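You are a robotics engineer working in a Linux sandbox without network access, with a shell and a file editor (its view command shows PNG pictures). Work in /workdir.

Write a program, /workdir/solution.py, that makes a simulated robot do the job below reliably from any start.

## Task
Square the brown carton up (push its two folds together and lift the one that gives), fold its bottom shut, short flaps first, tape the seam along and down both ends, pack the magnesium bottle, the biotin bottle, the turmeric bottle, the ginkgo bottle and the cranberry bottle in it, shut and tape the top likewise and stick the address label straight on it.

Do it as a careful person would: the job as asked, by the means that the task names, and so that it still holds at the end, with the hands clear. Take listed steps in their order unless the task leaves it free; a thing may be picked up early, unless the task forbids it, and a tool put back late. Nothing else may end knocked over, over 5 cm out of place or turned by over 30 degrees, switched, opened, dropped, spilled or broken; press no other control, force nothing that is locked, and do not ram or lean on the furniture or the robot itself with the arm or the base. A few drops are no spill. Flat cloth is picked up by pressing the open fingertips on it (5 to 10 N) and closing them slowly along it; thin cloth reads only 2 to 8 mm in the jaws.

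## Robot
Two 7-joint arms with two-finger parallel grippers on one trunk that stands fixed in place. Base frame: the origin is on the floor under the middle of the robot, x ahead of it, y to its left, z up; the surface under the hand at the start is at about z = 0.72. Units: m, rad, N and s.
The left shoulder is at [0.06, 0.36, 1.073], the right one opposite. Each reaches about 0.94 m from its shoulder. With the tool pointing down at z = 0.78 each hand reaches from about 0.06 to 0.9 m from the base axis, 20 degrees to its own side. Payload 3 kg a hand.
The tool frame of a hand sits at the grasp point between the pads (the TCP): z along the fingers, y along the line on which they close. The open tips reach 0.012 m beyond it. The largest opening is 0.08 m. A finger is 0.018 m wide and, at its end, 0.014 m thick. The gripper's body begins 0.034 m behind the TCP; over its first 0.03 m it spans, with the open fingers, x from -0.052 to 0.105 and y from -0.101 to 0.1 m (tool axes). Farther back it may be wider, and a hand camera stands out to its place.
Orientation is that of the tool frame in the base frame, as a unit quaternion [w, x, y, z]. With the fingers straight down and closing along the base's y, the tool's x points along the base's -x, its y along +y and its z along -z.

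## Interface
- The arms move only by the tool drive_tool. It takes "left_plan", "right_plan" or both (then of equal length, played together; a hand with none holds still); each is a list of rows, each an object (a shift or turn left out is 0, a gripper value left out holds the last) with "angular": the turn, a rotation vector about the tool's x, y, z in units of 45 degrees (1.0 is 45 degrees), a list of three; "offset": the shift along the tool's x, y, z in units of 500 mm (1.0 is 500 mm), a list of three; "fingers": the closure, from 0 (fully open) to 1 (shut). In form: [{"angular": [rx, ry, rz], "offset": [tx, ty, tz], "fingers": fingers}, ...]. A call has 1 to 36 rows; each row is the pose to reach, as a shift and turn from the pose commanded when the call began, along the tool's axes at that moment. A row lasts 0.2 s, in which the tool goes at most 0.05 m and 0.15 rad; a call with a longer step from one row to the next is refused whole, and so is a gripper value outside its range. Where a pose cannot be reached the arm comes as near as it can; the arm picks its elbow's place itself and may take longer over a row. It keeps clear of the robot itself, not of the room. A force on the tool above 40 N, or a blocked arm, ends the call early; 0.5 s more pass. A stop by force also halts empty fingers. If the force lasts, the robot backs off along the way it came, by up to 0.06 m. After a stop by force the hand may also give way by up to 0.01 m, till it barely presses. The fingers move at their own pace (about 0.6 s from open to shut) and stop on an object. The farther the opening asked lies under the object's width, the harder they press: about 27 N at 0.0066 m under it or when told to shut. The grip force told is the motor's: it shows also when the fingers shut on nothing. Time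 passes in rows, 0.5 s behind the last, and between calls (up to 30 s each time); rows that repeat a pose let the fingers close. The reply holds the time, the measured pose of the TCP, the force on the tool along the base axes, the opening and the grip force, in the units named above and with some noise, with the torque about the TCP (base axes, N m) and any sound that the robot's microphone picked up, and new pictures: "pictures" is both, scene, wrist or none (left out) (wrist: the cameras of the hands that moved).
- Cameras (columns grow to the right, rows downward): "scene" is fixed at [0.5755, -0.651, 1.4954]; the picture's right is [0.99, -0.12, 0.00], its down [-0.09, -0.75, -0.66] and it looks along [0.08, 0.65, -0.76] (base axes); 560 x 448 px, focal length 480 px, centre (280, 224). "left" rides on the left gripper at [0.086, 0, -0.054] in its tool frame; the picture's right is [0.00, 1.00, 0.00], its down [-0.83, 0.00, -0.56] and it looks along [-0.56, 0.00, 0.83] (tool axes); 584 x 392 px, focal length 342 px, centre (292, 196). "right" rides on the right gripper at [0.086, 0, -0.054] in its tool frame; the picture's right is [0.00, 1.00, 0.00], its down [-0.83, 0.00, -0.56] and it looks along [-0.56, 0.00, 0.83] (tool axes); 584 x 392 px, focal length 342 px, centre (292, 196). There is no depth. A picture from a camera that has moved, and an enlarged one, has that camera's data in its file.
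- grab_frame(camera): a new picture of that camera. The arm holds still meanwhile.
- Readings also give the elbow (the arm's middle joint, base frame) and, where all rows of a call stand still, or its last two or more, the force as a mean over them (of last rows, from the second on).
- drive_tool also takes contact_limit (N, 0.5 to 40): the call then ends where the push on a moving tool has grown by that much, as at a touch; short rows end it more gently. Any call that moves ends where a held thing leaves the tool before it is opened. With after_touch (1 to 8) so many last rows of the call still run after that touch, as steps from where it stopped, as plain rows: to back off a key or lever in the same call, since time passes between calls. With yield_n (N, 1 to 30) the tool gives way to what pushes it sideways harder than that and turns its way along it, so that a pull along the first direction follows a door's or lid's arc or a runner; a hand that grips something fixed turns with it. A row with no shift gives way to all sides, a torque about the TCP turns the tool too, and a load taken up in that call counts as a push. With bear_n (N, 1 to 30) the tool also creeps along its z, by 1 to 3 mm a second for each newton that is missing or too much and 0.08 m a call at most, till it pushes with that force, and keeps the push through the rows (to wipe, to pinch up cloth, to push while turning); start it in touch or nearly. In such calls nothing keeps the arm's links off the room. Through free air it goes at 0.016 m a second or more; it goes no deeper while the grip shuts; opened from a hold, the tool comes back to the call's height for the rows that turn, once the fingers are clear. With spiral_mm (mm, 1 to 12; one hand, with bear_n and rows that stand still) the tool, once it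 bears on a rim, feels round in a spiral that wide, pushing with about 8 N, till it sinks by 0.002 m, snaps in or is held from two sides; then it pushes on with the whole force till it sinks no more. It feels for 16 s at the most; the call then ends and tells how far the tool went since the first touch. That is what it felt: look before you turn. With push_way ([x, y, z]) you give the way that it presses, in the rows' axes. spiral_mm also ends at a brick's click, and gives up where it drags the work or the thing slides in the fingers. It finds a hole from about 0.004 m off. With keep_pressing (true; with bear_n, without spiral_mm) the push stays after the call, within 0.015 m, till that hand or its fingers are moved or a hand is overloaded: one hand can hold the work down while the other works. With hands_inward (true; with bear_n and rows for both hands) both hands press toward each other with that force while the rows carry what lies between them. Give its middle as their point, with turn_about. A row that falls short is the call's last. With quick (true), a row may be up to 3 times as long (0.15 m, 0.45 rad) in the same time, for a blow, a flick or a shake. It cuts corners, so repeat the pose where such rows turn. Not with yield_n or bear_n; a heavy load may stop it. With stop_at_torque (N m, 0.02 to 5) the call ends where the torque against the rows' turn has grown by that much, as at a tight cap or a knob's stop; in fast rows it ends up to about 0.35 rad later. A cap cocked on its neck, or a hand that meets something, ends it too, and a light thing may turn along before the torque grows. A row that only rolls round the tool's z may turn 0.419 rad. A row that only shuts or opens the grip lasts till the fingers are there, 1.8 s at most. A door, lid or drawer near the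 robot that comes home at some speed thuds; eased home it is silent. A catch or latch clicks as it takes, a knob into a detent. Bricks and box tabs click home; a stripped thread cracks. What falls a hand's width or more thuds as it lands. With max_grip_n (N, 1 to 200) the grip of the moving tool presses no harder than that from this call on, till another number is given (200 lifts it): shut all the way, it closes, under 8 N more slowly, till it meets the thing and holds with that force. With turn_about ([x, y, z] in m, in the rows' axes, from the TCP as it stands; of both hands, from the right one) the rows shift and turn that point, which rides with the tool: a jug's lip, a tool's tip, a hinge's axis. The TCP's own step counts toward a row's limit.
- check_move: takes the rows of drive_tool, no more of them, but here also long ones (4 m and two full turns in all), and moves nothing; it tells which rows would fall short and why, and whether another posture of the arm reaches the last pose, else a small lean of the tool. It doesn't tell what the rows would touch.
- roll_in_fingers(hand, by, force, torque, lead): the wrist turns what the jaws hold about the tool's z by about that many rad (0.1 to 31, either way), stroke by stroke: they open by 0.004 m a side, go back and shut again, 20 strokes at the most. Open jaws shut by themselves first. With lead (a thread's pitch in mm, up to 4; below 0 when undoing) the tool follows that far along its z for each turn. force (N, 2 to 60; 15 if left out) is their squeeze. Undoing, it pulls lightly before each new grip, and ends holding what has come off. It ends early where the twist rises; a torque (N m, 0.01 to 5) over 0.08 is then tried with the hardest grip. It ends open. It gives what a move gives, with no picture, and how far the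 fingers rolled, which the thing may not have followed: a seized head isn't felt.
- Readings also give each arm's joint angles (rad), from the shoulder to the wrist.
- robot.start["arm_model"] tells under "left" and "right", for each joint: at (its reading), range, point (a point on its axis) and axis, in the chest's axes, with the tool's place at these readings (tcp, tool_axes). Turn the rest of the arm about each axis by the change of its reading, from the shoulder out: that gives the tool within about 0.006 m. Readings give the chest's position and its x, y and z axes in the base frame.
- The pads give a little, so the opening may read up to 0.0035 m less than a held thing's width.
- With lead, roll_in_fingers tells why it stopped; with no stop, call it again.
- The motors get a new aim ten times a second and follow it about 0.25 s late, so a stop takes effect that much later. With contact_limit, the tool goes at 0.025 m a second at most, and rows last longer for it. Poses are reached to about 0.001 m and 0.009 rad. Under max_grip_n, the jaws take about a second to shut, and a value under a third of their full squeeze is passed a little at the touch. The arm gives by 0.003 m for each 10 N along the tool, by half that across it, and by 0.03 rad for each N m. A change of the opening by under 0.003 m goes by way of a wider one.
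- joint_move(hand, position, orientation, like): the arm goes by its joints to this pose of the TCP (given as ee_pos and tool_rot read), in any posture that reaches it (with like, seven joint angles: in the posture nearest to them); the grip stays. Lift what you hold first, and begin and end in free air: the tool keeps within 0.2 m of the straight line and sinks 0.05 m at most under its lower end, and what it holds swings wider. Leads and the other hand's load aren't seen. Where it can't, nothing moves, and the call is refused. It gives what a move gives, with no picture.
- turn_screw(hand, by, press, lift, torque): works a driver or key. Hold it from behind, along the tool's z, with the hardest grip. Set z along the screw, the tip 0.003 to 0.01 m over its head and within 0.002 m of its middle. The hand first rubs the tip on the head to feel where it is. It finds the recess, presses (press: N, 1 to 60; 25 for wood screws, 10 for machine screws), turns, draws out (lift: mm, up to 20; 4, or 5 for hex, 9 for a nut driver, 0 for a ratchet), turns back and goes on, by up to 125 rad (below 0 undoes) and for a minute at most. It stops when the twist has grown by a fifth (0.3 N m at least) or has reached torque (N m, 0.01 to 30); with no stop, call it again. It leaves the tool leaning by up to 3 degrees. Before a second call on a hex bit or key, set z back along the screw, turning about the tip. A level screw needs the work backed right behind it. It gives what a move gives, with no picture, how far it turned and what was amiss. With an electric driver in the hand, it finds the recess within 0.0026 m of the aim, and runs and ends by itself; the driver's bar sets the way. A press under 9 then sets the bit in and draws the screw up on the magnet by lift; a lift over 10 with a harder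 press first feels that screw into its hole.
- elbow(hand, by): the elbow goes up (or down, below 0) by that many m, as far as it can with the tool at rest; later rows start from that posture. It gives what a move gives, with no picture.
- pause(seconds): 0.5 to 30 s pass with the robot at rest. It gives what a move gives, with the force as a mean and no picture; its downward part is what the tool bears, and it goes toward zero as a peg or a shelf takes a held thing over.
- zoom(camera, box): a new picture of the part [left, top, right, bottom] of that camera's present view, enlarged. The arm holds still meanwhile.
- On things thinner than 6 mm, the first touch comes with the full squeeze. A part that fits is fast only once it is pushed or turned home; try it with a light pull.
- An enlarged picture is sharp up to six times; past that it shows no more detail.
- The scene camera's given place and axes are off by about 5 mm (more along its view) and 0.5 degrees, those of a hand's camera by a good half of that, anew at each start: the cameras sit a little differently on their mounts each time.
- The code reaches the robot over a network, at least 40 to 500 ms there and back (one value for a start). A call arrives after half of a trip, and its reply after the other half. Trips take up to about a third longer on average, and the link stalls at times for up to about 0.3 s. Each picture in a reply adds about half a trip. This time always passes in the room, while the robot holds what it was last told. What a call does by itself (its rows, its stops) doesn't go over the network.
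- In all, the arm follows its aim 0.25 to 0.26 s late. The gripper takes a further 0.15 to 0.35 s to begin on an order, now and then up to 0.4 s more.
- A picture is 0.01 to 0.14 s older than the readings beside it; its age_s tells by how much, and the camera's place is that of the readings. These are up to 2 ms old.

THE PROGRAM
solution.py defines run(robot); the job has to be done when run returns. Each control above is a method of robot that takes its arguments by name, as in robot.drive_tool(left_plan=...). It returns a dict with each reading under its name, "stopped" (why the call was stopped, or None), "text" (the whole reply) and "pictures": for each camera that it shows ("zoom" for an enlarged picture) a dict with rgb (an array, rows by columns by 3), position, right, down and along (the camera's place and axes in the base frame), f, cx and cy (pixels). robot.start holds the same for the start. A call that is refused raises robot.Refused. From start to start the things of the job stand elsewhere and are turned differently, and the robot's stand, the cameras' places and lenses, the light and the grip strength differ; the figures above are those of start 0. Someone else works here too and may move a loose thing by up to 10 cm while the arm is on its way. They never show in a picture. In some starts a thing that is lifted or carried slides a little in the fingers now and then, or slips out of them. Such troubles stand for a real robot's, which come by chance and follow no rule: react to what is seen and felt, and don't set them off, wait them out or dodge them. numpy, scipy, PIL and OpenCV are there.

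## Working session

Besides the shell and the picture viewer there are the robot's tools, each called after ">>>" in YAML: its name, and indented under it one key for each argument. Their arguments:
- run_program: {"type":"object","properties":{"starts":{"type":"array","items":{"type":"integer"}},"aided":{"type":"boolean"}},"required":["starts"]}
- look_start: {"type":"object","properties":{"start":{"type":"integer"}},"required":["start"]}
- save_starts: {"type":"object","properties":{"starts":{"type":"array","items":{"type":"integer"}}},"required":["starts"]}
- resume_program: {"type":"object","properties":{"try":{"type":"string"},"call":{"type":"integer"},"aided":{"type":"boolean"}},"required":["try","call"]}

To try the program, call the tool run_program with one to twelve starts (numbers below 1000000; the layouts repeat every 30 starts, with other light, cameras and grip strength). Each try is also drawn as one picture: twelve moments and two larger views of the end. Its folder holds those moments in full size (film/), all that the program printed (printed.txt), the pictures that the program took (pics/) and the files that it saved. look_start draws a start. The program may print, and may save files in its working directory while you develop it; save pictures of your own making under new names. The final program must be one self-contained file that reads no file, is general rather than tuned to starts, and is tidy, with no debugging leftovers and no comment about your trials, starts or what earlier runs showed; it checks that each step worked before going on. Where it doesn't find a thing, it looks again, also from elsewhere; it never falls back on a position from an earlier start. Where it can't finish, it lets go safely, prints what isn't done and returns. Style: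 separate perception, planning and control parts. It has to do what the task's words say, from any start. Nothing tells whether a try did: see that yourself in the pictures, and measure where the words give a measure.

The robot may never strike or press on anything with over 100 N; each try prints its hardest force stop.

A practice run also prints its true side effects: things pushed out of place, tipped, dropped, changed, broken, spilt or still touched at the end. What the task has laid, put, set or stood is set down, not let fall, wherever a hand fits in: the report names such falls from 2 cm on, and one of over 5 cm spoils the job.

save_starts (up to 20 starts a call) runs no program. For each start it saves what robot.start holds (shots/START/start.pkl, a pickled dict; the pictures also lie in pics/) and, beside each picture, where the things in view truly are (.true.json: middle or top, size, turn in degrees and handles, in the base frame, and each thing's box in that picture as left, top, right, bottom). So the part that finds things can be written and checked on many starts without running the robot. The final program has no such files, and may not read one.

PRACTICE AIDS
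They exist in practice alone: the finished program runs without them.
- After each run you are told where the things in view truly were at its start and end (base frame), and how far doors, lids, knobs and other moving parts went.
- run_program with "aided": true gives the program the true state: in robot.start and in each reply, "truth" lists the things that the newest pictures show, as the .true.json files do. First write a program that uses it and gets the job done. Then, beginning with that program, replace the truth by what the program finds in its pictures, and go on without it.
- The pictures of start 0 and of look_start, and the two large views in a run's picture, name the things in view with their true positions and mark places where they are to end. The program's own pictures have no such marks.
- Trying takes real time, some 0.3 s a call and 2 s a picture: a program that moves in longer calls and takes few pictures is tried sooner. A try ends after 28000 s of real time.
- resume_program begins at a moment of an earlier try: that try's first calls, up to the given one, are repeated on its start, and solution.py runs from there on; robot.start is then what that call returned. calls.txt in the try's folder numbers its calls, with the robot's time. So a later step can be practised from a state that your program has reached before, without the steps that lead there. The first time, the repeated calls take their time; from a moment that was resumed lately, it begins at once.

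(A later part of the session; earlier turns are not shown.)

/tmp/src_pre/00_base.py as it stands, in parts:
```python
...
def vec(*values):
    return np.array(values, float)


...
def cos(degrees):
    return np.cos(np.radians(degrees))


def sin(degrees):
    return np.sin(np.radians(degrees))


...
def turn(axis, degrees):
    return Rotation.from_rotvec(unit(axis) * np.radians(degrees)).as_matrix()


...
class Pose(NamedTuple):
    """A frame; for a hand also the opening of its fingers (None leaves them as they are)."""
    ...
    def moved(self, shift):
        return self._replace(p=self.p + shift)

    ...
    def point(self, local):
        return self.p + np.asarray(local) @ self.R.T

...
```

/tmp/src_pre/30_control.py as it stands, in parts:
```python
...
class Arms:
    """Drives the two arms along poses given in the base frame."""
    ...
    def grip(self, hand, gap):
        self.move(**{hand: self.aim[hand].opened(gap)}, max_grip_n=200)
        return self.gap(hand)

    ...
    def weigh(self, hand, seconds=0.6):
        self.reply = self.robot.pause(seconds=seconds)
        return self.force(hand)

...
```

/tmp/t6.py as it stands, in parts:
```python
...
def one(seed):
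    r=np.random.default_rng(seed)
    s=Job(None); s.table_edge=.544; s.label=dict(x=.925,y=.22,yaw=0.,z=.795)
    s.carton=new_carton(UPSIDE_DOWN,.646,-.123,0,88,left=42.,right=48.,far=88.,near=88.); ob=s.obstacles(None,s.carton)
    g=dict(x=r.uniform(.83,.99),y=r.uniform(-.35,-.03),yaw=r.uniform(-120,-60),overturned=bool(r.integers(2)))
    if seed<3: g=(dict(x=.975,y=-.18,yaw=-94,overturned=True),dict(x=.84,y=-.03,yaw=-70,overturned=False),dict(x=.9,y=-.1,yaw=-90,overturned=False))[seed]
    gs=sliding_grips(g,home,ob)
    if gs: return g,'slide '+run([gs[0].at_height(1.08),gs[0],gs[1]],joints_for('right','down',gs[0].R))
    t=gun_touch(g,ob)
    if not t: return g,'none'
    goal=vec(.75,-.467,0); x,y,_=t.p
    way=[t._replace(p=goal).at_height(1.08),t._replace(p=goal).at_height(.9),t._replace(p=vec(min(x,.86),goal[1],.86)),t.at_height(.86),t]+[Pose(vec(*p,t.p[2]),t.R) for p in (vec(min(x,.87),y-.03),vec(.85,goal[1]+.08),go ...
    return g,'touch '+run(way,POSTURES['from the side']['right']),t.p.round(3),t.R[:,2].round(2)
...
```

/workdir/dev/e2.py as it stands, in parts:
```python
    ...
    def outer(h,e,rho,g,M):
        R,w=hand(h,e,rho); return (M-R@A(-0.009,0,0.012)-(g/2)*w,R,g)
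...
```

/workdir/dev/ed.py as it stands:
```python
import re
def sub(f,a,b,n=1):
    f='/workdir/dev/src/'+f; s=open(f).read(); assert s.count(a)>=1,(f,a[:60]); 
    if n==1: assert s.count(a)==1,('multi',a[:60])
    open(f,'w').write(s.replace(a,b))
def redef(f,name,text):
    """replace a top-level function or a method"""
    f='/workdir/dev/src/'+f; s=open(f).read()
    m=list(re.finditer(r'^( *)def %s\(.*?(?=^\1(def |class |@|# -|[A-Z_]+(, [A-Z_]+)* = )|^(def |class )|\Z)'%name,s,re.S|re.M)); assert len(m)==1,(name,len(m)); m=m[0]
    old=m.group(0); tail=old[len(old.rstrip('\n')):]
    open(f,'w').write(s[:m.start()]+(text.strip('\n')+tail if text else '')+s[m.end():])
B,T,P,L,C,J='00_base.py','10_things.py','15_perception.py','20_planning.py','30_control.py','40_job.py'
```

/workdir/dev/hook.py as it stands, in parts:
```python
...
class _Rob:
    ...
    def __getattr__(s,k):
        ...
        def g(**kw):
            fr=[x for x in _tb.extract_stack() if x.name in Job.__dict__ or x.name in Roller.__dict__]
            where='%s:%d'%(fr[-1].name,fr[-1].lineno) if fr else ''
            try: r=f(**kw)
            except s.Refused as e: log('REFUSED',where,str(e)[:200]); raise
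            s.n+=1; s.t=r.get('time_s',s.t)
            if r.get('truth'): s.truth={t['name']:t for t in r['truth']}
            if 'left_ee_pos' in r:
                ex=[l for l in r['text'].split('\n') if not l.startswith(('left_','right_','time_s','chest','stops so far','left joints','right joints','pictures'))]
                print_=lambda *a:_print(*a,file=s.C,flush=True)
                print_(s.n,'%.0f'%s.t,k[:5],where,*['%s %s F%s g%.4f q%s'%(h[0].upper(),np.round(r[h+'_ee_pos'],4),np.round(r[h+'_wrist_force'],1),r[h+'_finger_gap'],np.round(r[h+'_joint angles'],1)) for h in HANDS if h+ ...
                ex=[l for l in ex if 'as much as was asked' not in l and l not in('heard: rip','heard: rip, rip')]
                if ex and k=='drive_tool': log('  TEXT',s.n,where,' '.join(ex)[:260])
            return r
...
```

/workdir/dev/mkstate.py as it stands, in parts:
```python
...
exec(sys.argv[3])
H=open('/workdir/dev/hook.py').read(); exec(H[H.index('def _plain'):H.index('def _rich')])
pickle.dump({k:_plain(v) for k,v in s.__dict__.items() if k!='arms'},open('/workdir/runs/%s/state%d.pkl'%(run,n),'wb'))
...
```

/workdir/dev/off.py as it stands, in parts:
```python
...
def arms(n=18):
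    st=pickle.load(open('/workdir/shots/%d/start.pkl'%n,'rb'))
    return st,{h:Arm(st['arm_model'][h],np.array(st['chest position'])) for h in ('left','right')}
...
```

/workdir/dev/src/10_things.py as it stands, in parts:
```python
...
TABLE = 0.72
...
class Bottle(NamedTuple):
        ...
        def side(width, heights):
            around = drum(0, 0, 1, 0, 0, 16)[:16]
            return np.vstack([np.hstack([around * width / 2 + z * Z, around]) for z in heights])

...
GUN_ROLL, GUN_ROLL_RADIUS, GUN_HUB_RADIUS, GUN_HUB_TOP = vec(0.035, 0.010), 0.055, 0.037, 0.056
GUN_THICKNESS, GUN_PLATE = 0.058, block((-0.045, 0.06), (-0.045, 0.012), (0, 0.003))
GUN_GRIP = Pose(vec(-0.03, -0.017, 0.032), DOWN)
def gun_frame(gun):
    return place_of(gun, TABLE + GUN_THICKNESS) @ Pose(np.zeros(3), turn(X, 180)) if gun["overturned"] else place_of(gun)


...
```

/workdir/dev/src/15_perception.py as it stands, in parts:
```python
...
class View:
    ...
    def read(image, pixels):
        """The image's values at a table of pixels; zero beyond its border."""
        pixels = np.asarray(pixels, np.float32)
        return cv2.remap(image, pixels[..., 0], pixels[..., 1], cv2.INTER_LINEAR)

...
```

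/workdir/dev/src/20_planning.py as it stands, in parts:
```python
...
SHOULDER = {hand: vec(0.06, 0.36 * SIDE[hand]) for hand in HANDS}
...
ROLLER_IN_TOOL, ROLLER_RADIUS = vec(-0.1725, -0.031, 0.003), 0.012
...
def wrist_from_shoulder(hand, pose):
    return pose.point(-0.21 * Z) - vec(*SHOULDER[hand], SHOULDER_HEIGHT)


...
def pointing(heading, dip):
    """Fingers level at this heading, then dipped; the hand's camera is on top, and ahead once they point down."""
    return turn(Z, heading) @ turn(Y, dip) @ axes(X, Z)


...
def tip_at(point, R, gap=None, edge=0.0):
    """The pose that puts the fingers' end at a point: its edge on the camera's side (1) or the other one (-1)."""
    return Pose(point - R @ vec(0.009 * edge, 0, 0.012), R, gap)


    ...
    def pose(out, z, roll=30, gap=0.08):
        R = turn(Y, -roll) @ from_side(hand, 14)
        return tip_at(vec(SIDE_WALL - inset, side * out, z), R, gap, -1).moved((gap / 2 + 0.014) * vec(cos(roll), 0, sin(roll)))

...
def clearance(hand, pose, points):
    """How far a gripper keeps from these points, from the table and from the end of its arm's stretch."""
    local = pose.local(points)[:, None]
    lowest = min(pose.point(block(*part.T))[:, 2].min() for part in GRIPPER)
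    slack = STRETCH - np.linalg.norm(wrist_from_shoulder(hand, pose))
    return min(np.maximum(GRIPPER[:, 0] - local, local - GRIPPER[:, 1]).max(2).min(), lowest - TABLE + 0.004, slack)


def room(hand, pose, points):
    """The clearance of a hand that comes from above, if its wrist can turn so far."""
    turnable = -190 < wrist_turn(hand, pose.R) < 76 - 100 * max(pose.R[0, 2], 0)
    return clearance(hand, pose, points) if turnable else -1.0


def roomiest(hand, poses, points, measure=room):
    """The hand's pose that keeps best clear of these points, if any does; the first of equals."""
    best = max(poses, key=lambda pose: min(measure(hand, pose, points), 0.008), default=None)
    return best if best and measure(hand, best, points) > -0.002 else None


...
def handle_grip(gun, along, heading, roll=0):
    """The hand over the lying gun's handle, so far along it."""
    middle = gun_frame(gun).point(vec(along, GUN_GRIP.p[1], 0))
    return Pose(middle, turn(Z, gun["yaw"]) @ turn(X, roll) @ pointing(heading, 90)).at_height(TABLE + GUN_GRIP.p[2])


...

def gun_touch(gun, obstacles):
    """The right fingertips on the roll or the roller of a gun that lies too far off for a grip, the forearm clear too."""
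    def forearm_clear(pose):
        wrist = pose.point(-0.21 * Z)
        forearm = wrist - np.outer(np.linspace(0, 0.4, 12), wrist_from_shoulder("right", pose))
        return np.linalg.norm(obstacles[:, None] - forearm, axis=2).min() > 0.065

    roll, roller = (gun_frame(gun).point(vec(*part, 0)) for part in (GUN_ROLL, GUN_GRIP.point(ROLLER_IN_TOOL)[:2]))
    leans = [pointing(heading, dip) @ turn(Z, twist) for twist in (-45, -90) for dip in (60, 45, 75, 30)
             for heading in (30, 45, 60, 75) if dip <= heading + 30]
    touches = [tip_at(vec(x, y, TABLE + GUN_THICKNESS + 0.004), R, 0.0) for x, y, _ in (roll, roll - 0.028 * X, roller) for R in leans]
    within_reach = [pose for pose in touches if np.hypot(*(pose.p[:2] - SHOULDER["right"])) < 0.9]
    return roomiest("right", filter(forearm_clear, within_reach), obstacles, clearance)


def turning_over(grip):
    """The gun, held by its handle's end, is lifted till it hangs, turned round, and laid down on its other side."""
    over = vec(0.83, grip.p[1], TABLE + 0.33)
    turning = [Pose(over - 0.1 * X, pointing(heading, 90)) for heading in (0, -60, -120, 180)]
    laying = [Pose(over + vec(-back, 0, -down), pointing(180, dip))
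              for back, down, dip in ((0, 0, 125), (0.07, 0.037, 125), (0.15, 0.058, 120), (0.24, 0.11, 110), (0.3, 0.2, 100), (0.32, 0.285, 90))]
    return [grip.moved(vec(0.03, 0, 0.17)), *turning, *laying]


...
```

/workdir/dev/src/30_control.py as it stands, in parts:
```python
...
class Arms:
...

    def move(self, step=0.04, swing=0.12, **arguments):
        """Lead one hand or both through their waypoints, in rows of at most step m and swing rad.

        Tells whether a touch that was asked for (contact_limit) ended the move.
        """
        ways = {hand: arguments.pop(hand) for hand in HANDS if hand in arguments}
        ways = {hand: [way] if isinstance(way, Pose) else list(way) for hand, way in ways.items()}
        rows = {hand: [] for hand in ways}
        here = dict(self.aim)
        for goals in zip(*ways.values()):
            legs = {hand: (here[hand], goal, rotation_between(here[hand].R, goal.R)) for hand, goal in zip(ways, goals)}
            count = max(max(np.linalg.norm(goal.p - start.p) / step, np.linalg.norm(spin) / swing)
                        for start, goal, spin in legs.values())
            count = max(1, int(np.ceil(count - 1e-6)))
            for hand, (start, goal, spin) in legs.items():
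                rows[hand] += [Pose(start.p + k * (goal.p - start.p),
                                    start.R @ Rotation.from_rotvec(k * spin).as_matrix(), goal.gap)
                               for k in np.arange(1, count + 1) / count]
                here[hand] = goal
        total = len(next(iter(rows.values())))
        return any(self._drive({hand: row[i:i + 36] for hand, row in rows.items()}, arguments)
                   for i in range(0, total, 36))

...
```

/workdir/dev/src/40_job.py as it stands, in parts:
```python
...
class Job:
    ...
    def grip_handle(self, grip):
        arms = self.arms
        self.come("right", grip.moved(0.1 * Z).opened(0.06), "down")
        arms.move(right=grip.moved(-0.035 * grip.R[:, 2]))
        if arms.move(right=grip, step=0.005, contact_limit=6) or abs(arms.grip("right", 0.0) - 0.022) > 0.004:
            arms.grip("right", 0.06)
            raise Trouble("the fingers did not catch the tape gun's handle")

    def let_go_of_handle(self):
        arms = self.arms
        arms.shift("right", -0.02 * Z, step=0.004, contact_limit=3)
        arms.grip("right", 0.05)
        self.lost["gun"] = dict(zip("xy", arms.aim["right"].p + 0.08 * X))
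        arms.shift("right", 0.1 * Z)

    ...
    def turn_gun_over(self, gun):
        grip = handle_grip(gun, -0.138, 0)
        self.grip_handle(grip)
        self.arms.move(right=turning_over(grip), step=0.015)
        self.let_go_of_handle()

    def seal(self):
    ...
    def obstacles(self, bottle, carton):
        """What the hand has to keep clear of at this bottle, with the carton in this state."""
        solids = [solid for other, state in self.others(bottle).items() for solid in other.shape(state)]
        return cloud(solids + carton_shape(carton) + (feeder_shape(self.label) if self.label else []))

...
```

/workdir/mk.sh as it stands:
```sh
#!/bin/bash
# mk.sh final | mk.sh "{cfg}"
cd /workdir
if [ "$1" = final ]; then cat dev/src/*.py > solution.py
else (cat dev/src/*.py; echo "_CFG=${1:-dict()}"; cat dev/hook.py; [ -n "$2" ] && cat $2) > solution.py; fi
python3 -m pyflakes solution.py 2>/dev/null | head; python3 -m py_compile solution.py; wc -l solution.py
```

```bash
cd /workdir; cat runs/088_start121/log.txt | cut -c1-220; cut -c1-200 runs/088_start121/trace.txt | grep -v grab_ | head -70
```

```text
  see 191 upside down x=0.653 y=-0.123 yaw=0 corner=88 right=53 far=88 left=52 near=88 sup 0.82 err [1. 1. 0.] -1 bbf=52 bw=92 fbf=52 lbf=89 lw=88 rbf=89 rw=88
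STEP fetch_gun call 191 t=381 wall 17
  find_gun 196 red tape gun None 
  find_gun 196 red tape gun x=0.975 y=-0.181 yaw=-93 overturned=True 
  find_gun 200 red tape gun None 
  find_gun 200 red tape gun x=0.974 y=-0.182 yaw=-94 overturned=True 
  TEXT 205 draw_gun_out:1936 the right forearm leant on something, up to 12 N
  TEXT 206 draw_gun_out:1939 the right forearm leant on something, up to 6 N
  see 214 upside down x=0.648 y=-0.097 yaw=5 corner=88 right=53 far=88 left=51 near=88 sup 0.92 err [-0. -0.  0.] -0 bbf=52 bw=92 fbf=52 lbf=89 lw=88 rbf=89 rw=88
STEP fetch_gun call 214 t=426 wall 63
  find_gun 219 red tape gun None ([0.813, -0.43, 0.747], 176)
  find_gun 219 red tape gun x=0.814 y=-0.427 yaw=-97 overturned=True err [1. 3.] tilt 176
  find_gun 223 red tape gun None ([0.813, -0.43, 0.747], 176)
  find_gun 223 red tape gun x=0.814 y=-0.428 yaw=-98 overturned=True err [1. 2.] tilt 176
  see 239 upside down x=0.648 y=-0.097 yaw=5 corner=88 right=52 far=88 left=51 near=88 sup 0.84 err [-1.  0.  0.] 0 bbf=52 bw=92 fbf=52 lbf=89 lw=88 rbf=89 rw=88
STEP fetch_gun call 239 t=474 wall 113
  find_gun 244 red tape gun None ([0.736, -0.425, 0.747], 176)
  find_gun 244 red tape gun x=0.737 y=-0.422 yaw=1 overturned=True err [1. 3.] tilt 176
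  TEXT 255 let_go_of_handle:1956 heard: thud, thud
  see 261 upside down x=0.648 y=-0.096 yaw=5 corner=88 right=52 far=88 left=51 near=88 sup 0.88 err [-1.  0.  0.] 0 bbf=52 bw=92 fbf=52 lbf=89 lw=88 rbf=89 rw=88
STEP fetch_gun call 261 t=530 wall 170
  find_gun 266 red tape gun None 
  find_gun 266 red tape gun None 
  find_gun 270 red tape gun None 
  find_gun 270 red tape gun None 
  find_gun 274 red tape gun None 
  find_gun 274 red tape gun None 
  find_gun 278 red tape gun None 
  find_gun 278 red tape gun None 
PRINT Giving up: the tape gun is nowhere to be seen
PRINT Not done: shutting and taping the bottom; packing the magnesium bottle; packing the biotin bottle; packing the turmeric bottle; packing the ginkgo bottle; packing the cranberry bottle; shutting and taping the top; 
END t=561 calls 279 wall 198
185 371 drive part_hands:1660 L [ 0.613 -0.121  1.067] F[ 0.2 -0.9 -0.4] g0.0796 q[ 0.8  0.4 -0.   1.5 -0.3  0.9  0.9] | 
186 373 drive part_hands:1664 L [0.614 0.008 1.067] F[ 0.1 -0.7 -0.8] g0.0796 q[ 0.7  0.2 -0.1  1.9 -0.3  0.7  0.8] R [ 0.837 -0.253  1.079] F[-0.5  0.   0.2] g0.0303 q[-0.3  1.1  0.3  0.9  1.3  1.6  
187 375 drive come:1652 L [0.492 0.032 1.138] F[-0.4 -0.5  0.4] g0.0796 q[ 0.6 -0.1  0.   2.1  0.   1.  -0.2] | 
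188 379 joint come:1651 R [ 0.492 -0.277  1.149] F[ 0.3  0.  -0.1] g0.0303 q[ 0.1 -0.4  0.   2.4  0.1  1.1 -0.7] | 
189 381 drive come:1652 R [ 0.492 -0.278  1.15 ] F[ 0.   0.8 -0.2] g0.0795 q[ 0.1 -0.4  0.   2.4  0.1  1.1 -0.7] | 
192 384 drive come:1652 L [0.489 0.172 1.127] F[-0.3  0.  -0.1] g0.0796 q[ 0.6 -0.4 -0.3  2.4  0.2  0.8 -0.8] | 
193 387 drive come:1652 R [ 0.705 -0.293  1.047] F[0.3 0.9 0. ] g0.0795 q[ 0.1  0.3  0.   1.7  0.   1.1 -0.5] | 
195 390 drive come:1652 R [ 0.711 -0.175  1.041] F[-0.5 -1.3  0. ] g0.0795 q[ 0.3  0.5 -0.   1.5  0.   1.2  0.4] | 
197 393 drive come:1652 R [ 0.726 -0.285  1.061] F[ 0.3 -0.6 -0.7] g0.0795 q[ 0.1  0.3  0.   1.7  0.1  0.9 -0.3] | 
199 395 drive come:1652 R [ 0.732 -0.153  1.059] F[-0.2 -0.5 -0.6] g0.0795 q[ 0.3  0.4 -0.   1.5 -0.1  1.1  0.5] | 
201 397 drive come:1650 R [ 0.732 -0.153  1.08 ] F[ 0.1  0.5 -0.1] g0.0795 q[ 0.3  0.4 -0.   1.5 -0.1  1.1  0.4] | 
202 400 joint come:1651 R [ 0.75  -0.467  1.08 ] F[ 0.2 -0.5 -0.7] g0.0795 q[-0.1  0.3 -0.2  1.9  1.   0.6  0.9] | 
203 402 drive come:1652 R [ 0.75  -0.468  0.899] F[-0.3 -0.6 -0.3] g0.0001 q[-0.1  0.5 -0.   1.9  1.4  0.5  0.4] | 
204 405 drive draw_gun_out:1935 R [ 0.925 -0.218  0.821] F[-0.1  0.  -0.7] g0.0001 q[ 0.2  1.3 -0.1  0.9  1.1  0.4  1.2] | 
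205 408 drive draw_gun_out:1936 R [ 0.926 -0.219  0.789] F[0.5 0.1 2.2] g0.0001 q[ 0.2  1.4 -0.1  0.8  1.1  0.3  1.2] | the right forearm leant on something, up to 12 N stopped in row 9 (right hand): 
206 410 drive draw_gun_out:1939 R [ 0.926 -0.22   0.789] F[-2.5 -0.8 10. ] g0.0001 q[ 0.2  1.4 -0.1  0.8  1.   0.3  1.2] | the right forearm leant on something, up to 6 N
207 416 drive draw_gun_out:1942 R [ 0.751 -0.466  0.788] F[ 1.7  1.1 10.7] g0.0001 q[-0.4  0.8  0.2  1.7  1.5  0.4  0.2] | 
208 418 drive draw_gun_out:1943 R [ 0.751 -0.468  0.882] F[-0.4  0.1  0.1] g0.0001 q[-0.3  0.6  0.2  1.9  1.4  0.4  0.4] | 
209 420 drive part_hands:1660 R [ 0.75  -0.465  1.073] F[ 0.6  0.1 -0.1] g0.0001 q[-0.3  0.3  0.1  1.9  1.   0.6  0.9] | 
210 422 drive come:1652 L [0.498 0.032 1.138] F[ 0.5 -0.6  0.4] g0.0796 q[ 0.6 -0.1  0.   2.1  0.   1.  -0.2] | 
211 425 joint come:1651 R [ 0.498 -0.277  1.15 ] F[ 0.4  0.  -0.2] g0.0001 q[ 0.1 -0.4  0.   2.3  0.1  1.1 -0.7] | 
212 426 drive come:1652 R [ 0.499 -0.277  1.149] F[ 0.5 -0.5  0.1] g0.0796 q[ 0.1 -0.4  0.   2.3  0.1  1.1 -0.7] | 
215 429 drive come:1652 L [0.488 0.197 1.128] F[-0.1  0.8 -0.2] g0.0796 q[ 0.6 -0.5 -0.3  2.5  0.2  0.9 -0.8] | 
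216 432 drive come:1652 R [ 0.602 -0.559  1.048] F[-0.2  0.2  0.1] g0.0796 q[-0.1  0.1 -0.3  2.   0.   1.  -0.9] | 
218 435 drive come:1652 R [ 0.611 -0.441  1.041] F[0.7 0.3 0.3] g0.0796 q[ 0.   0.1 -0.2  2.   0.   1.1  0. ] | 
220 438 drive come:1652 R [ 0.668 -0.521  1.046] F[-0.1  0.1  0. ] g0.0796 q[-0.1  0.3 -0.2  1.8  0.1  1.1 -0.9] | 
222 441 drive come:1652 R [ 0.675 -0.399  1.04 ] F[-0.3  1.4 -1.1] g0.0796 q[ 0.1  0.3 -0.2  1.8  0.1  1.1  0.1] | 
224 443 drive come:1650 R [ 0.675 -0.401  1.08 ] F[ 0.3 -1.  -1.6] g0.0796 q[ 0.1  0.2 -0.2  1.7  0.1  1.2  0.1] | 
225 446 joint come:1651 R [ 0.84  -0.365  1.08 ] F[-0.4 -0.2  0.4] g0.0796 q[-0.   0.6  0.   1.2 -0.1  1.  -1.4] | 
226 448 drive come:1652 R [ 0.837 -0.366  0.854] F[-0.3 -0.1  0.9] g0.0597 q[-0.   0.9  0.   1.4 -0.1  0.6 -1.4] | 
227 450 drive grip_handle:1948 R [ 0.828 -0.364  0.786] F[-1.3  0.1  0.4] g0.0597 q[ 0.   1.  -0.   1.4 -0.1  0.5 -1.4] | 
228 452 drive grip_handle:1949 R [ 0.838 -0.365  0.753] F[-0.9 -0.2  0.9] g0.0597 q[ 0.   1.1 -0.   1.3 -0.1  0.5 -1.4] | 
229 453 drive grip_handle:1949 R [ 0.838 -0.364  0.756] F[-2.2  0.7  6.5] g0.0244 q[-0.   1.1 -0.   1.3 -0.1  0.5 -1.4] | 
230 460 drive slide_gun:1964 R [ 0.662 -0.422  0.763] F[ 0.8 -0.6  5. ] g0.0218 q[-0.8  0.8  0.6  1.9 -0.4  0.6 -3.1] | 
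231 461 drive let_go_of_handle:1955 R [ 0.663 -0.422  0.764] F[0.2 0.7 3.6] g0.0218 q[-0.8  0.8  0.6  1.9 -0.4  0.6 -3.1] | stopped in row 2 (right hand): the force on the tool changed by as much as w
232 462 drive let_go_of_handle:1956 R [ 0.663 -0.42   0.762] F[-0.5 -0.1  0. ] g0.0498 q[-0.8  0.8  0.6  1.9 -0.4  0.6 -3.1] | 
233 464 drive let_go_of_handle:1958 R [ 0.665 -0.423  0.862] F[ 0.7 -0.9  0. ] g0.0498 q[-0.9  0.7  0.8  2.  -0.3  0.8 -3.2] | 
234 466 drive part_hands:1660 R [ 0.666 -0.426  1.078] F[ 0.2 -1.4 -0.3] g0.0498 q[-1.1  0.3  1.   1.8 -0.   1.2 -3.2] | 
235 468 drive come:1652 L [0.493 0.058 1.138] F[ 0.2 -0.7 -0.5] g0.0796 q[ 0.6 -0.2  0.   2.1  0.   1.  -0.2] | 
236 472 joint come:1651 R [ 0.493 -0.252  1.15 ] F[-0.4 -0.3  0.8] g0.0498 q[ 0.2 -0.4  0.   2.3  0.1  1.1 -0.6] | 
237 474 drive come:1652 R [ 0.494 -0.251  1.149] F[-0.4 -1.2  0.6] g0.0798 q[ 0.2 -0.4  0.1  2.3  0.1  1.1 -0.6] | 
240 478 drive come:1652 L [0.489 0.197 1.127] F[ 0.   0.  -0.1] g0.0796 q[ 0.5 -0.5 -0.2  2.5  0.2  0.9 -0.8] | 
241 480 drive come:1652 R [ 0.597 -0.517  1.045] F[-0.8  0.1  0.2] g0.0798 q[-0.1  0.1 -0.2  2.1  0.   1.  -0.9] | 
243 484 drive come:1652 R [ 0.606 -0.395  1.041] F[ 0.  -0.2  0.4] g0.0798 q[ 0.1  0.1 -0.1  2.1  0.   1.1  0.1] | 
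245 485 drive come:1650 R [ 0.605 -0.394  1.08 ] F[ 1.2 -0.2 -0.4] g0.0798 q[ 0.1  0.  -0.1  2.   0.   1.2  0.1] | 
246 491 joint come:1651 R [ 0.599 -0.407  1.08 ] F[0.1 0.  0. ] g0.0798 q[ 0.  -0.  -0.1  2.1 -0.   1.1 -3.2] | 
247 493 drive come:1652 R [ 0.6   -0.407  0.852] F[-0.4 -0.4  0. ] g0.0601 q[ 0.1  0.3 -0.1  2.3  0.1  0.6 -3.3] | 
248 494 drive grip_handle:1948 R [ 0.598 -0.406  0.787] F[-0.7  0.1  0. ] g0.0601 q[ 0.   0.5 -0.1  2.2  0.1  0.4 -3.3] | 
249 496 drive grip_handle:1949 R [ 0.599 -0.408  0.752] F[ 0.3 -0.1 -0.1] g0.0601 q[ 0.   0.6 -0.1  2.2  0.1  0.4 -3.3] | 
250 498 drive grip_handle:1949 R [ 0.599 -0.408  0.752] F[-0.6 -0.7  1.1] g0.0219 q[ 0.   0.6 -0.1  2.2  0.1  0.4 -3.3] | 
251 506 drive turn_gun_over:1970 R [ 0.73  -0.408  1.05 ] F[ 0.2  0.4 -4.7] g0.0219 q[ 0.2  0.4 -0.3  1.6  0.1  1.2 -1.8] | 
252 514 drive turn_gun_over:1970 R [ 0.641 -0.407  0.969] F[ 0.2  0.8 -4.2] g0.0218 q[ 0.5  0.1 -0.5  2.4  0.4  0.2 -0.4] | 
253 519 drive turn_gun_over:1970 R [ 0.509 -0.408  0.765] F[-0.5  0.3 -4.5] g0.0219 q[ 0.4  0.5 -0.4  2.5  0.6  0.3 -0.5] | 
254 521 drive let_go_of_handle:1955 R [ 0.511 -0.408  0.745] F[-0.2 -0.2 -4.2] g0.0219 q[ 0.3  0.5 -0.3  2.5  0.6  0.2 -0.6] | 
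255 522 drive let_go_of_handle:1956 R [ 0.511 -0.407  0.744] F[-0.4 -0.6 -0.4] g0.0500 q[ 0.3  0.5 -0.3  2.5  0.6  0.2 -0.6] | heard: thud, thud
256 524 drive let_go_of_handle:1958 R [ 0.511 -0.407  0.845] F[1.  0.8 1. ] g0.0500 q[ 0.5  0.2 -0.6  2.5  0.3  0.4 -0.3] | 
257 526 drive part_hands:1660 R [ 0.509 -0.408  1.081] F[0.4 0.2 0.3] g0.0500 q[ 0.6 -0.4 -0.6  2.4 -0.2  1.1  0.1] | 
258 528 drive come:1652 L [0.495 0.057 1.137] F[-0.4  0.9 -0.6] g0.0796 q[ 0.5 -0.2  0.1  2.1  0.   1.  -0.2] | 
259 530 drive come:1652 R [ 0.492 -0.251  1.149] F[0.  0.7 0.2] g0.0800 q[ 0.8 -0.5 -0.5  2.3 -0.2  1.1 -0.4] | 
262 533 drive come:1652 L [0.487 0.197 1.128] F[ 0.4  0.5 -0.8] g0.0796 q[ 0.6 -0.5 -0.2  2.5  0.2  0.9 -0.8] | 
263 536 drive come:1652 R [ 0.442 -0.501  1.048] F[ 0.4 -0.1  0.3] g0.0800 q[ 0.6 -0.6 -0.8  2.5 -0.5  1.1 -0.5] | 
265 539 drive come:1652 R [ 0.45  -0.383  1.041] F[-0.7  1.2 -0.3] g0.0800 q[ 0.5 -0.5 -0.6  2.6 -0.3  1.1  0.3] | 
267 543 drive come:1652 R [ 0.602 -0.245  1.047] F[0.2 0.  0.1] g0.0800 q[ 0.8  0.  -0.6  2.1  0.   1.  -0.4] | 
269 546 drive come:1652 R [ 0.611 -0.125  1.04 ] F[ 0.2  0.5 -0.3] g0.0800 q[ 0.9  0.2 -0.6  1.9  0.2  1.1  0.5] | 
271 549 drive come:1652 R [ 0.604 -0.455  1.048] F[-0.5 -0.6 -0.5] g0.0800 q[ 0.6  0.  -0.7  2.1  0.   1.  -0.8] | 
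273 552 drive come:1652 R [ 0.611 -0.336  1.042] F[-0.9 -0.2 -0.6] g0.0800 q[ 0.7  0.1 -0.6  2.   0.1  1.1  0.2] | 
275 556 drive come:1652 R [ 0.603 -0.042  1.045] F[ 0.4  0.6 -0.1] g0.0800 q[ 0.9  0.3 -0.4  1.8  0.1  1.1 -0.1] | 
277 559 drive come:1652 R [0.61  0.074 1.041] F[-0.1 -0.4  1. ] g0.0800 q[ 1.   0.6 -0.5  1.4  0.3  1.3  0.7] | 
279 561 drive withdraw:1693 R [0.614 0.073 1.101] F[ 0.5 -0.5 -0.7] g0.0800 q[ 1.   0.6 -0.5  1.2  0.3  1.4  0.7] | 
```

View /workdir/runs/088_start121/film.png

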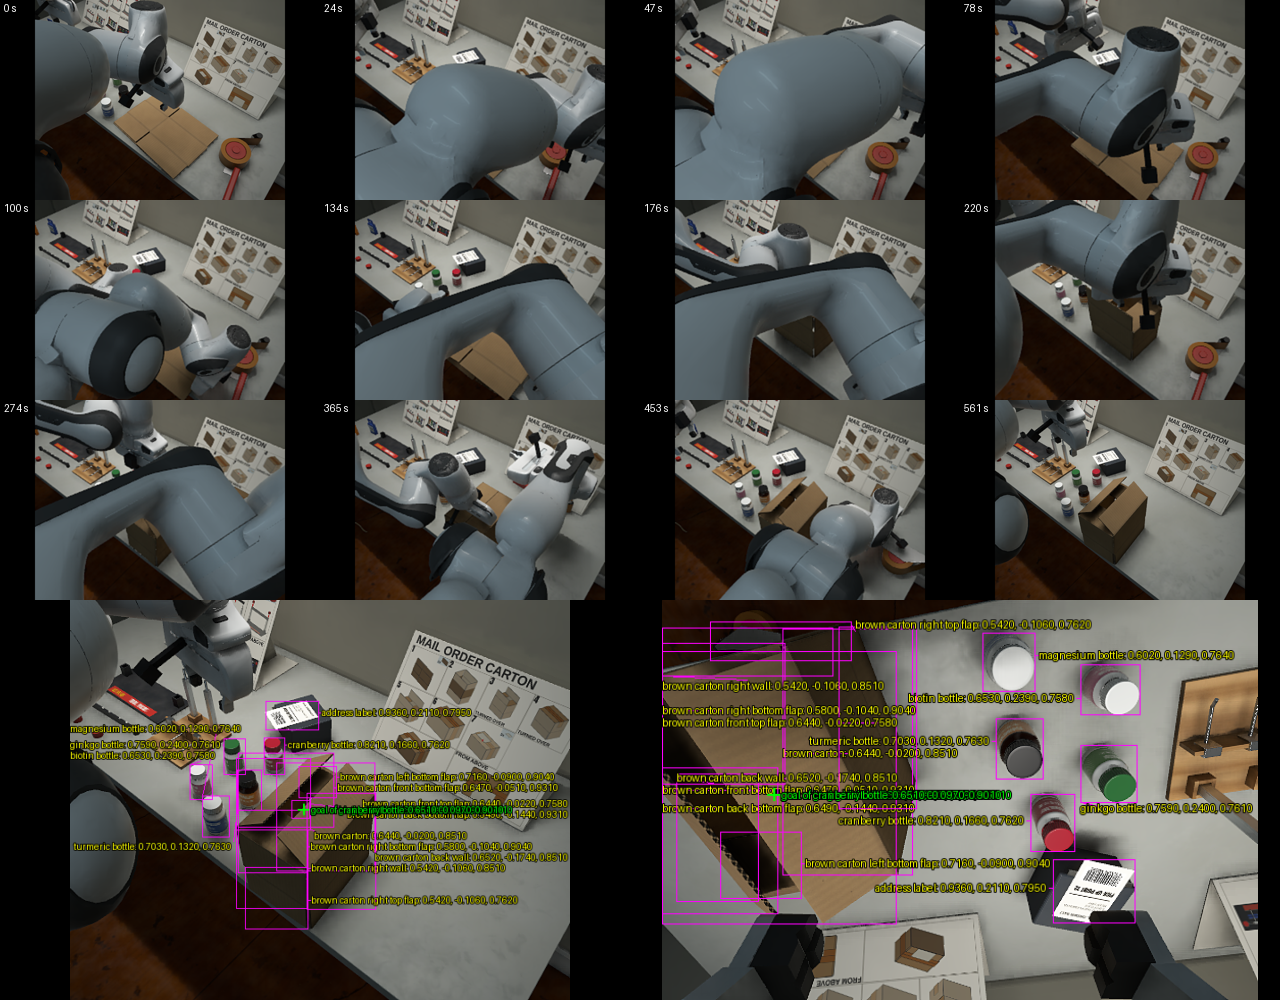

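```bash
cd /workdir; cat > /tmp/e.py <<'E'
exec(open('/workdir/dev/ed.py').read())
redef(L,'gun_touch','''def gun_touch(gun, obstacles):
    """The right fingertips on the roll or the roller of a gun that lies too far off for a grip, the forearm clear too."""
    def forearm_room(pose):
        forearm = pose.point(-0.21 * Z) - np.outer(np.linspace(0, 0.4, 12), wrist_from_shoulder("right", pose))
        return min(np.linalg.norm(obstacles[:, None] - forearm, axis=2).min(), 0.11)

    def possible(pose):
        return np.hypot(*(pose.p[:2] - SHOULDER["right"])) < 0.9 and clearance("right", pose, obstacles) > 0 and forearm_room(pose) > 0.06

    roll, roller = (gun_frame(gun).point(vec(*part, 0)) for part in (GUN_ROLL, GUN_GRIP.point(ROLLER_IN_TOOL)[:2]))
    leans = [pointing(heading, dip) @ turn(Z, twist) for twist in (-45, -90) for dip in (60, 45, 75, 30)
             for heading in (30, 45, 60, 75) if dip <= heading + 30]
    touches = [tip_at(vec(x, y, TABLE + GUN_THICKNESS + 0.004), R, 0.0) for x, y, _ in (roll, roll - 0.028 * X, roller) for R in leans]
    return max(filter(possible, touches), key=forearm_room, default=None)
''')
redef(L,'roomiest','''def roomiest(hand, poses, points):
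    """The hand's pose that keeps best clear of these points, if any does; the first of equals."""
    best = max(poses, key=lambda pose: min(room(hand, pose, points), 0.008), default=None)
    return best if best and room(hand, best, points) > -0.002 else None
''')
redef(L,'turning_over','''def turning_over(grip):
    """The ways by which the gun, held loosely by its handle's end, is lifted till it hangs and laid on its other side."""
    over = vec(0.83, grip.p[1], TABLE + 0.33)
    lifting = [grip.moved(vec(0.03, 0, 0.17)), Pose(over - 0.1 * X, pointing(0, 90))]
    turning = [Pose(over - 0.1 * X, pointing(heading, 90)) for heading in (-60, -120, 180)]
    stations = ((0, 0, 125), (0.07, 0.037, 125), (0.15, 0.058, 120), (0.23, 0.11, 110), (0.25, 0.2, 100), (0.25, 0.285, 90))
    return lifting, turning + [Pose(over + vec(-back, 0, -down), pointing(180, dip)) for back, down, dip in stations]
''')
sub(J,'''        grip = handle_grip(gun, -0.138, 0)
        self.grip_handle(grip)
        self.arms.move(right=turning_over(grip), step=0.015)
        self.let_go_of_handle()
''','''        arms, grip = self.arms, handle_grip(gun, -0.136, 0)
        lifting, laying = turning_over(grip)
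        self.grip_handle(grip)
        arms.move(right=lifting, step=0.015, max_grip_n=10)
        arms.weigh("right")
        hangs = np.linalg.norm(arms.torque("right")) < 0.35
        arms.move(right=laying if hangs else [lifting[0], grip.moved(0.01 * Z)], step=0.015)
        self.let_go_of_handle()
''')
sub(C,'''    def move(self, step=0.04''','''    def torque(self, hand):
        return np.array(self.reply[hand + "_ft_torque"], float)

    def move(self, step=0.04''')
E
python3 /tmp/e.py; python3 /tmp/t6.py | head -2 | cut -c1-600
python3 - <<'E'
p='/workdir/dev/hook.py'; s=open(p).read()
s=s.replace("'%s %s F%s g%.4f q%s'%(h[0].upper(),np.round(r[h+'_ee_pos'],4),np.round(r[h+'_wrist_force'],1),r[h+'_finger_gap'],","'%s %s F%s T%.2f g%.4f/%.0f q%s'%(h[0].upper(),np.round(r[h+'_ee_pos'],4),np.round(r[h+'_wrist_force'],1),np.linalg.norm(r[h+'_ft_torque']),r[h+'_finger_gap'],r[h+'_grasp_force'],").replace("if h+'_plan' in kw or kw.get('hand')==h]","if h+'_plan' in kw or kw.get('hand')==h or k=='pause']")
open(p,'w').write(s)
E
./mk.sh "dict(state='/workdir/runs/083_start121/state184.pkl',stop=['tip_over'],maxtries=7,maxtrouble=4)"
```

```text
Counter({'touch ok': 90, 'none': 13, 'touch F4': 11, 'slide ok': 4, 'touch F2': 1, 'slide F4': 1})
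[({'x': 0.975, 'y': -0.18, 'yaw': -94, 'overturned': True}, 'touch ok', array([ 0.929, -0.217,  0.792]), array([ 0.43,  0.25, -0.87])), ({'x': 0.84, 'y': -0.03, 'yaw': -70, 'overturned': False}, 'none'), ({'x': 0.9, 'y': -0.1, 'yaw': -90, 'overturned': False}, 'touch ok', array([ 0.879, -0.145,  0.788]), array([ 0.22,  0.84, -0.5 ]))]
2515 solution.py
```

>>> resume_program:
  try: "083_start121"
  call: 184
  aided: true

```text
start 121: the program ran to its end; ended at 556 s after 95 calls; force stops 0; side effects: none; picture: runs/089_start121/film.png
truly, at the start (base frame, m): brown carton middle [0.7, -0.036, 0.722], turned -96.0 degrees; magnesium bottle middle [0.602, 0.129, 0.764], turned -65.0 degrees; brown carton inside top [0.651, -0.031, 0.798], turned -96.0 degrees; biotin bottle middle [0.653, 0.239, 0.758], turned -87.0 degrees; turmeric bottle middle [0.703, 0.132, 0.763], turned -60.0 degrees; ginkgo bottle middle [0.759, 0.24, 0.761], turned -113.0 degrees; cranberry bottle middle [0.821, 0.166, 0.762], turned -101.0 degrees; address label middle [0.936, 0.211, 0.795], turned -115.0 degrees; brown carton back bottom flap middle [0.591, -0.176, 0.731], turned to 0.0 degrees (shut 90.0, open 0.0); brown carton right bottom flap middle [0.592, -0.206, 0.724], turned to -0.0 degrees (shut 90.0, open 0.0); brown carton back wall middle [0.685, -0.185, 0.731], turned to 178.0 degrees (shut 90.0, open 0.0); brown carton right wall middle [0.682, -0.216, 0.724], turned to 2.0 degrees (shut 90.0, open 0.0); brown carton front bottom flap middle [0.607, -0.026, 0.722], turned to 0.0 degrees (shut 90.0, open 0.0); brown carton left bottom flap middle [0.614, 0.003, 0.728], turned to 0.0 degrees (shut 90.0, open 0.0); display hook middle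 [0.721, 0.363, 0.755], turned -90.0 degrees; stand post middle [0.815, 0.375, 0.809], turned -90.0 degrees
truly, at the end (base frame, m): brown carton middle [0.654, -0.047, 0.851], turned -180.0 degrees; magnesium bottle middle [0.602, 0.129, 0.764], turned -65.0 degrees; brown carton inside top [0.655, -0.124, 0.901], turned -180.0 degrees; biotin bottle middle [0.653, 0.239, 0.758], turned -87.0 degrees; turmeric bottle middle [0.703, 0.132, 0.763], turned -60.0 degrees; ginkgo bottle middle [0.759, 0.24, 0.761], turned -113.0 degrees; cranberry bottle middle [0.821, 0.166, 0.762], turned -101.0 degrees; address label middle [0.936, 0.211, 0.795], turned -115.0 degrees; brown carton front bottom flap middle [0.655, -0.077, 0.93], turned to 52.4 degrees (shut 90.0, open 0.0); brown carton right bottom flap middle [0.584, -0.126, 0.904], turned to 88.6 degrees (shut 90.0, open 0.0); brown carton left bottom flap middle [0.721, -0.122, 0.904], turned to 88.6 degrees (shut 90.0, open 0.0); brown carton back bottom flap middle [0.65, -0.17, 0.93], turned to 52.3 degrees (shut 90.0, open 0.0); brown carton right wall middle [0.546, -0.125, 0.851], turned to 87.9 degrees (shut 90.0, open 0.0); brown carton front top flap middle [0.654, -0.048, 0.758], turned to 1.6 degrees (shut 90.0, open 0.0); brown carton back wall middle [0.65, -0.201, 0.851], turned to 92.1 degrees (shut 90.0, open 0.0); brown carton right top flap middle [0.546, -0.124, 0.762], turned to -0.0 degrees (shut 90.0, open 0.0)
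truly, parts that move: brown carton back bottom flap turns from 90 (shut) to 0 (open) degrees: 0 at the start, 0 to 90.1 on the way, 52.3 at the end; brown carton right bottom flap turns from 90 (shut) to 0 (open) degrees: -0 at the start, -0 to 89.8 on the way, 88.6 at the end; brown carton back wall turns from 90 (shut) to 0 (open) degrees: 178 at the start, 92.1 to 178 on the way, 92.1 at the end; brown carton right wall turns from 90 (shut) to 0 (open) degrees: 2 at the start, 2 to 87.9 on the way, 87.9 at the end; brown carton front bottom flap turns from 90 (shut) to 0 (open) degrees: 0 at the start, 0 to 90.1 on the way, 52.4 at the end; brown carton left bottom flap turns from 90 (shut) to 0 (open) degrees: 0 at the start, 0 to 89.8 on the way, 88.6 at the end; brown carton left wall turns from 90 (shut) to 0 (open) degrees: 87.6 at the start, 87.6 to 87.9 on the way, 87.9 at the end; brown carton right top flap turns from 90 (shut) to 0 (open) degrees: -0 at the start, -0 to -0 on the way, -0 at the end
Trying again: stopped in row 13 (right hand): the held thing left the tool; the commanded pose is now the measured one
Giving up: the tape gun is nowhere to be seen
Not done: shutting and taping the bottom; packing the magnesium bottle; packing the biotin bottle; packing the turmeric bottle; packing the ginkgo bottle; packing the cranberry bottle; shutting and taping the top; sticking the label on
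```

```bash
cd /workdir; cat runs/089_start121/log.txt | cut -c1-200; cut -c1-170 runs/089_start121/trace.txt | grep "gun\|handle" | head -50
```

```text
  see 191 upside down x=0.653 y=-0.124 yaw=-0 corner=89 right=55 far=88 left=45 near=88 sup 0.76 err [ 1. -0.  0.] -0 bbf=52 bw=92 fbf=52 lbf=89 rbf=89 rw=88
STEP fetch_gun call 191 t=381 wall 10
  find_gun 196 red tape gun None 
  find_gun 196 red tape gun x=0.975 y=-0.181 yaw=-93 overturned=True 
  find_gun 200 red tape gun None ([0.975, -0.183, 0.747], 176)
  find_gun 200 red tape gun x=0.974 y=-0.182 yaw=-94 overturned=True err [-1.  1.] tilt 176
  see 214 upside down x=0.653 y=-0.122 yaw=1 corner=88 right=52 far=88 left=53 near=88 sup 0.77 err [1. 2. 0.] 1 bbf=52 bw=92 fbf=52 lbf=89 rbf=89 rw=88
STEP fetch_gun call 214 t=426 wall 46
  find_gun 219 red tape gun None ([0.818, -0.45, 0.747], 176)
  find_gun 219 red tape gun x=0.819 y=-0.448 yaw=-117 overturned=True err [1. 2.] tilt 176
  find_gun 223 red tape gun None ([0.818, -0.45, 0.747], 176)
  find_gun 223 red tape gun x=0.819 y=-0.448 yaw=-118 overturned=True err [1. 2.] tilt 176
  see 239 upside down x=0.653 y=-0.123 yaw=0 corner=88 right=53 far=88 left=52 near=88 sup 0.77 err [1. 1. 0.] 0 bbf=52 bw=92 fbf=52 lbf=89 rbf=89 rw=88
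STEP fetch_gun call 239 t=474 wall 87
  find_gun 244 red tape gun None ([0.739, -0.429, 0.747], 176)
  find_gun 244 red tape gun x=0.740 y=-0.426 yaw=2 overturned=True err [1. 3.] tilt 176
  TEXT 254 turn_gun_over:1978 stopped in row 13 (right hand): the held thing left the tool; the commanded pose is now the measured one
PRINT Trying again: stopped in row 13 (right hand): the held thing left the tool; the commanded pose is now the measured one
  see 261 upside down x=0.653 y=-0.123 yaw=-1 corner=88 right=54 far=88 left=51 near=88 sup 0.79 err [1. 0. 0.] -1 bbf=52 bw=92 fbf=52 lbf=89 rbf=89 rw=88
STEP fetch_gun call 261 t=526 wall 132
  find_gun 266 red tape gun None ([0.66, -0.423, 0.769], 90)
  find_gun 266 red tape gun None ([0.66, -0.423, 0.769], 90)
  find_gun 270 red tape gun None 
  find_gun 270 red tape gun None 
  find_gun 274 red tape gun None ([0.66, -0.423, 0.769], 90)
  find_gun 274 red tape gun None ([0.66, -0.423, 0.769], 90)
  find_gun 278 red tape gun None 
  find_gun 278 red tape gun None 
PRINT Giving up: the tape gun is nowhere to be seen
PRINT Not done: shutting and taping the bottom; packing the magnesium bottle; packing the biotin bottle; packing the turmeric bottle; packing the ginkgo bottle; packing the cranberry bottle; shutting 
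END t=556 calls 279 wall 159
204 406 drive draw_gun_out:1939 R [ 0.926 -0.22   0.82 ] F[-0.2  0.7 -0.7] T0.03 g0.0001/35 q[0.1 1.3 0.  0.8 0.9 0.6 1. ] | 
205 408 drive draw_gun_out:1940 R [ 0.926 -0.221  0.792] F[-1.3  0.3  1.2] T0.01 g0.0001/34 q[0.1 1.4 0.  0.7 0.9 0.6 1. ] | stopped in row 8 (right hand): the force on t
206 410 drive draw_gun_out:1943 R [ 0.926 -0.221  0.791] F[-3.9 -0.3 11.3] T0.08 g0.0001/34 q[0.1 1.4 0.  0.7 0.9 0.6 1. ] | 
207 417 drive draw_gun_out:1946 R [ 0.751 -0.466  0.788] F[ 2.5  1.3 11. ] T0.10 g0.0001/34 q[-0.4  0.8  0.3  1.7  1.2  0.5  0.2] | 
208 418 drive draw_gun_out:1947 R [ 0.749 -0.469  0.881] F[0.3 0.4 0. ] T0.05 g0.0001/34 q[-0.4  0.6  0.2  1.8  1.1  0.6  0.4] | 
227 450 drive grip_handle:1952 R [ 0.857 -0.395  0.786] F[ 1.  -0.8 -0.2] T0.05 g0.0599/0 q[ 0.   1.1 -0.1  1.2 -0.1  0.6 -1. ] | 
228 452 drive grip_handle:1953 R [ 0.866 -0.398  0.753] F[-0.2  0.2 -0.2] T0.05 g0.0599/0 q[ 0.   1.2 -0.1  1.1 -0.1  0.6 -1. ] | 
229 453 drive grip_handle:1953 R [ 0.867 -0.397  0.757] F[0.5 1.  4.6] T0.48 g0.0238/44 q[ 0.   1.2 -0.1  1.1 -0.1  0.7 -1. ] | 
230 460 drive slide_gun:1968 R [ 0.667 -0.422  0.762] F[ 1.7 -1.5  4.5] T0.64 g0.0219/45 q[-0.8  0.9  0.7  1.9 -0.4  0.6 -3.1] | 
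231 461 drive let_go_of_handle:1959 R [ 0.666 -0.42   0.762] F[-1.1 -0.7  0.9] T0.27 g0.0219/46 q[-0.8  0.9  0.7  1.9 -0.4  0.6 -3.1] | stopped in row 2 (right hand): the
232 463 drive let_go_of_handle:1960 R [ 0.666 -0.42   0.761] F[-0.6  0.   0.5] T0.02 g0.0499/0 q[-0.8  0.9  0.7  1.9 -0.4  0.6 -3.1] | 
233 464 drive let_go_of_handle:1962 R [ 0.669 -0.423  0.861] F[-0.4  0.  -0.3] T0.05 g0.0499/0 q[-0.9  0.7  0.8  1.9 -0.3  0.8 -3.1] | 
248 495 drive grip_handle:1952 R [ 0.603 -0.412  0.786] F[-0.4 -0.1  0.8] T0.02 g0.0597/0 q[-0.   0.5 -0.1  2.2  0.1  0.4 -3.3] | 
249 497 drive grip_handle:1953 R [ 0.603 -0.414  0.752] F[ 0.4  0.4 -0.9] T0.02 g0.0597/0 q[-0.   0.6 -0.   2.2  0.1  0.4 -3.3] | 
250 499 drive grip_handle:1953 R [ 0.603 -0.415  0.752] F[-0.2 -1.3  0.4] T0.18 g0.0220/45 q[-0.   0.6 -0.   2.2  0.1  0.4 -3.3] | 
251 504 drive turn_gun_over:1975 R [ 0.73  -0.415  1.048] F[-0.8  0.3 -4.4] T0.08 g0.0220/9 q[-0.   0.4 -0.1  1.6  0.   1.2 -3.2] | 
252 505 pause turn_gun_over:1976 L [0.489 0.171 1.127] F[-0.6 -0.5 -0.2] T0.02 g0.0796/0 q[ 0.6 -0.4 -0.2  2.4  0.2  0.8 -0.8] R [ 0.73  -0.415  1.049] F[ 0.7 -0.3 -4.1] 
253 513 drive turn_gun_over:1978 R [ 0.805 -0.413  1.037] F[ 0.2 -0.3 -4.6] T0.08 g0.0219/9 q[ 0.3  0.4 -0.4  1.8  0.5  0.3 -0.4] | 
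254 517 drive turn_gun_over:1978 R [ 0.662 -0.414  0.98 ] F[-0.5 -0.1  0.3] T0.03 g0.0185/0 q[ 0.3  0.2 -0.4  2.3  0.4  0.2 -0.4] | stopped in row 13 (right hand): the he
```

```bash
cd /workdir; cat > /tmp/e.py <<'E'
exec(open('/workdir/dev/ed.py').read())
redef(L,'turning_over','''def turning_over(grip):
    """The ways by which the gun, held by its handle's end, is lifted till it hangs, and laid down on its other side."""
    over, tip = vec(0.73, grip.p[1], TABLE + 0.33), vec(0.86, grip.p[1], TABLE + 0.015)
    lifting = [grip.moved(vec(0.03, 0, 0.17)), Pose(over, pointing(0, 90))]
    turning = [Pose(over, pointing(heading, dip)) for heading, dip in ((-60, 90), (-120, 90), (180, 90), (180, 125))]
    slopes = ((65, 125), (55, 125), (45, 125), (35, 120), (25, 110), (15, 100), (6, 90))
    return lifting, turning + [Pose(tip + 0.285 * vec(-cos(slope), 0, sin(slope)), pointing(180, dip)) for slope, dip in slopes]
''')
sub(J,'handle_grip(gun, -0.136, 0)','handle_grip(gun, -0.13, 0)')
sub(J,'''        arms.move(right=laying if hangs else [lifting[0], grip.moved(0.01 * Z)], step=0.015)
''','''        arms.move(right=laying if hangs else [lifting[0], grip.moved(0.01 * Z)], step=0.015, max_grip_n=200)
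''')
E
python3 /tmp/e.py
cat > /tmp/x.py <<'E'
_mv=Arms.move
def _m(s,step=.04,swing=.12,**k):
    if k.get('max_grip_n')==200 and isinstance(k.get('right'),list) and len(k['right'])>8:
        for i,p in enumerate(k['right']):
            _mv(s,step,swing,right=p,max_grip_n=200)
            if i in(3,5,6,8): _Im.fromarray(s.robot.grab_frame(camera='scene')['pictures']['scene']['rgb'].astype(np.uint8)).save('s%d.png'%i)
        return False
    return _mv(s,step,swing,**k)
Arms.move=_m
E
./mk.sh "dict(state='/workdir/runs/083_start121/state184.pkl',stop=['tip_over'],maxtries=7,maxtrouble=4)" /tmp/x.py
```

```text
2524 solution.py
```

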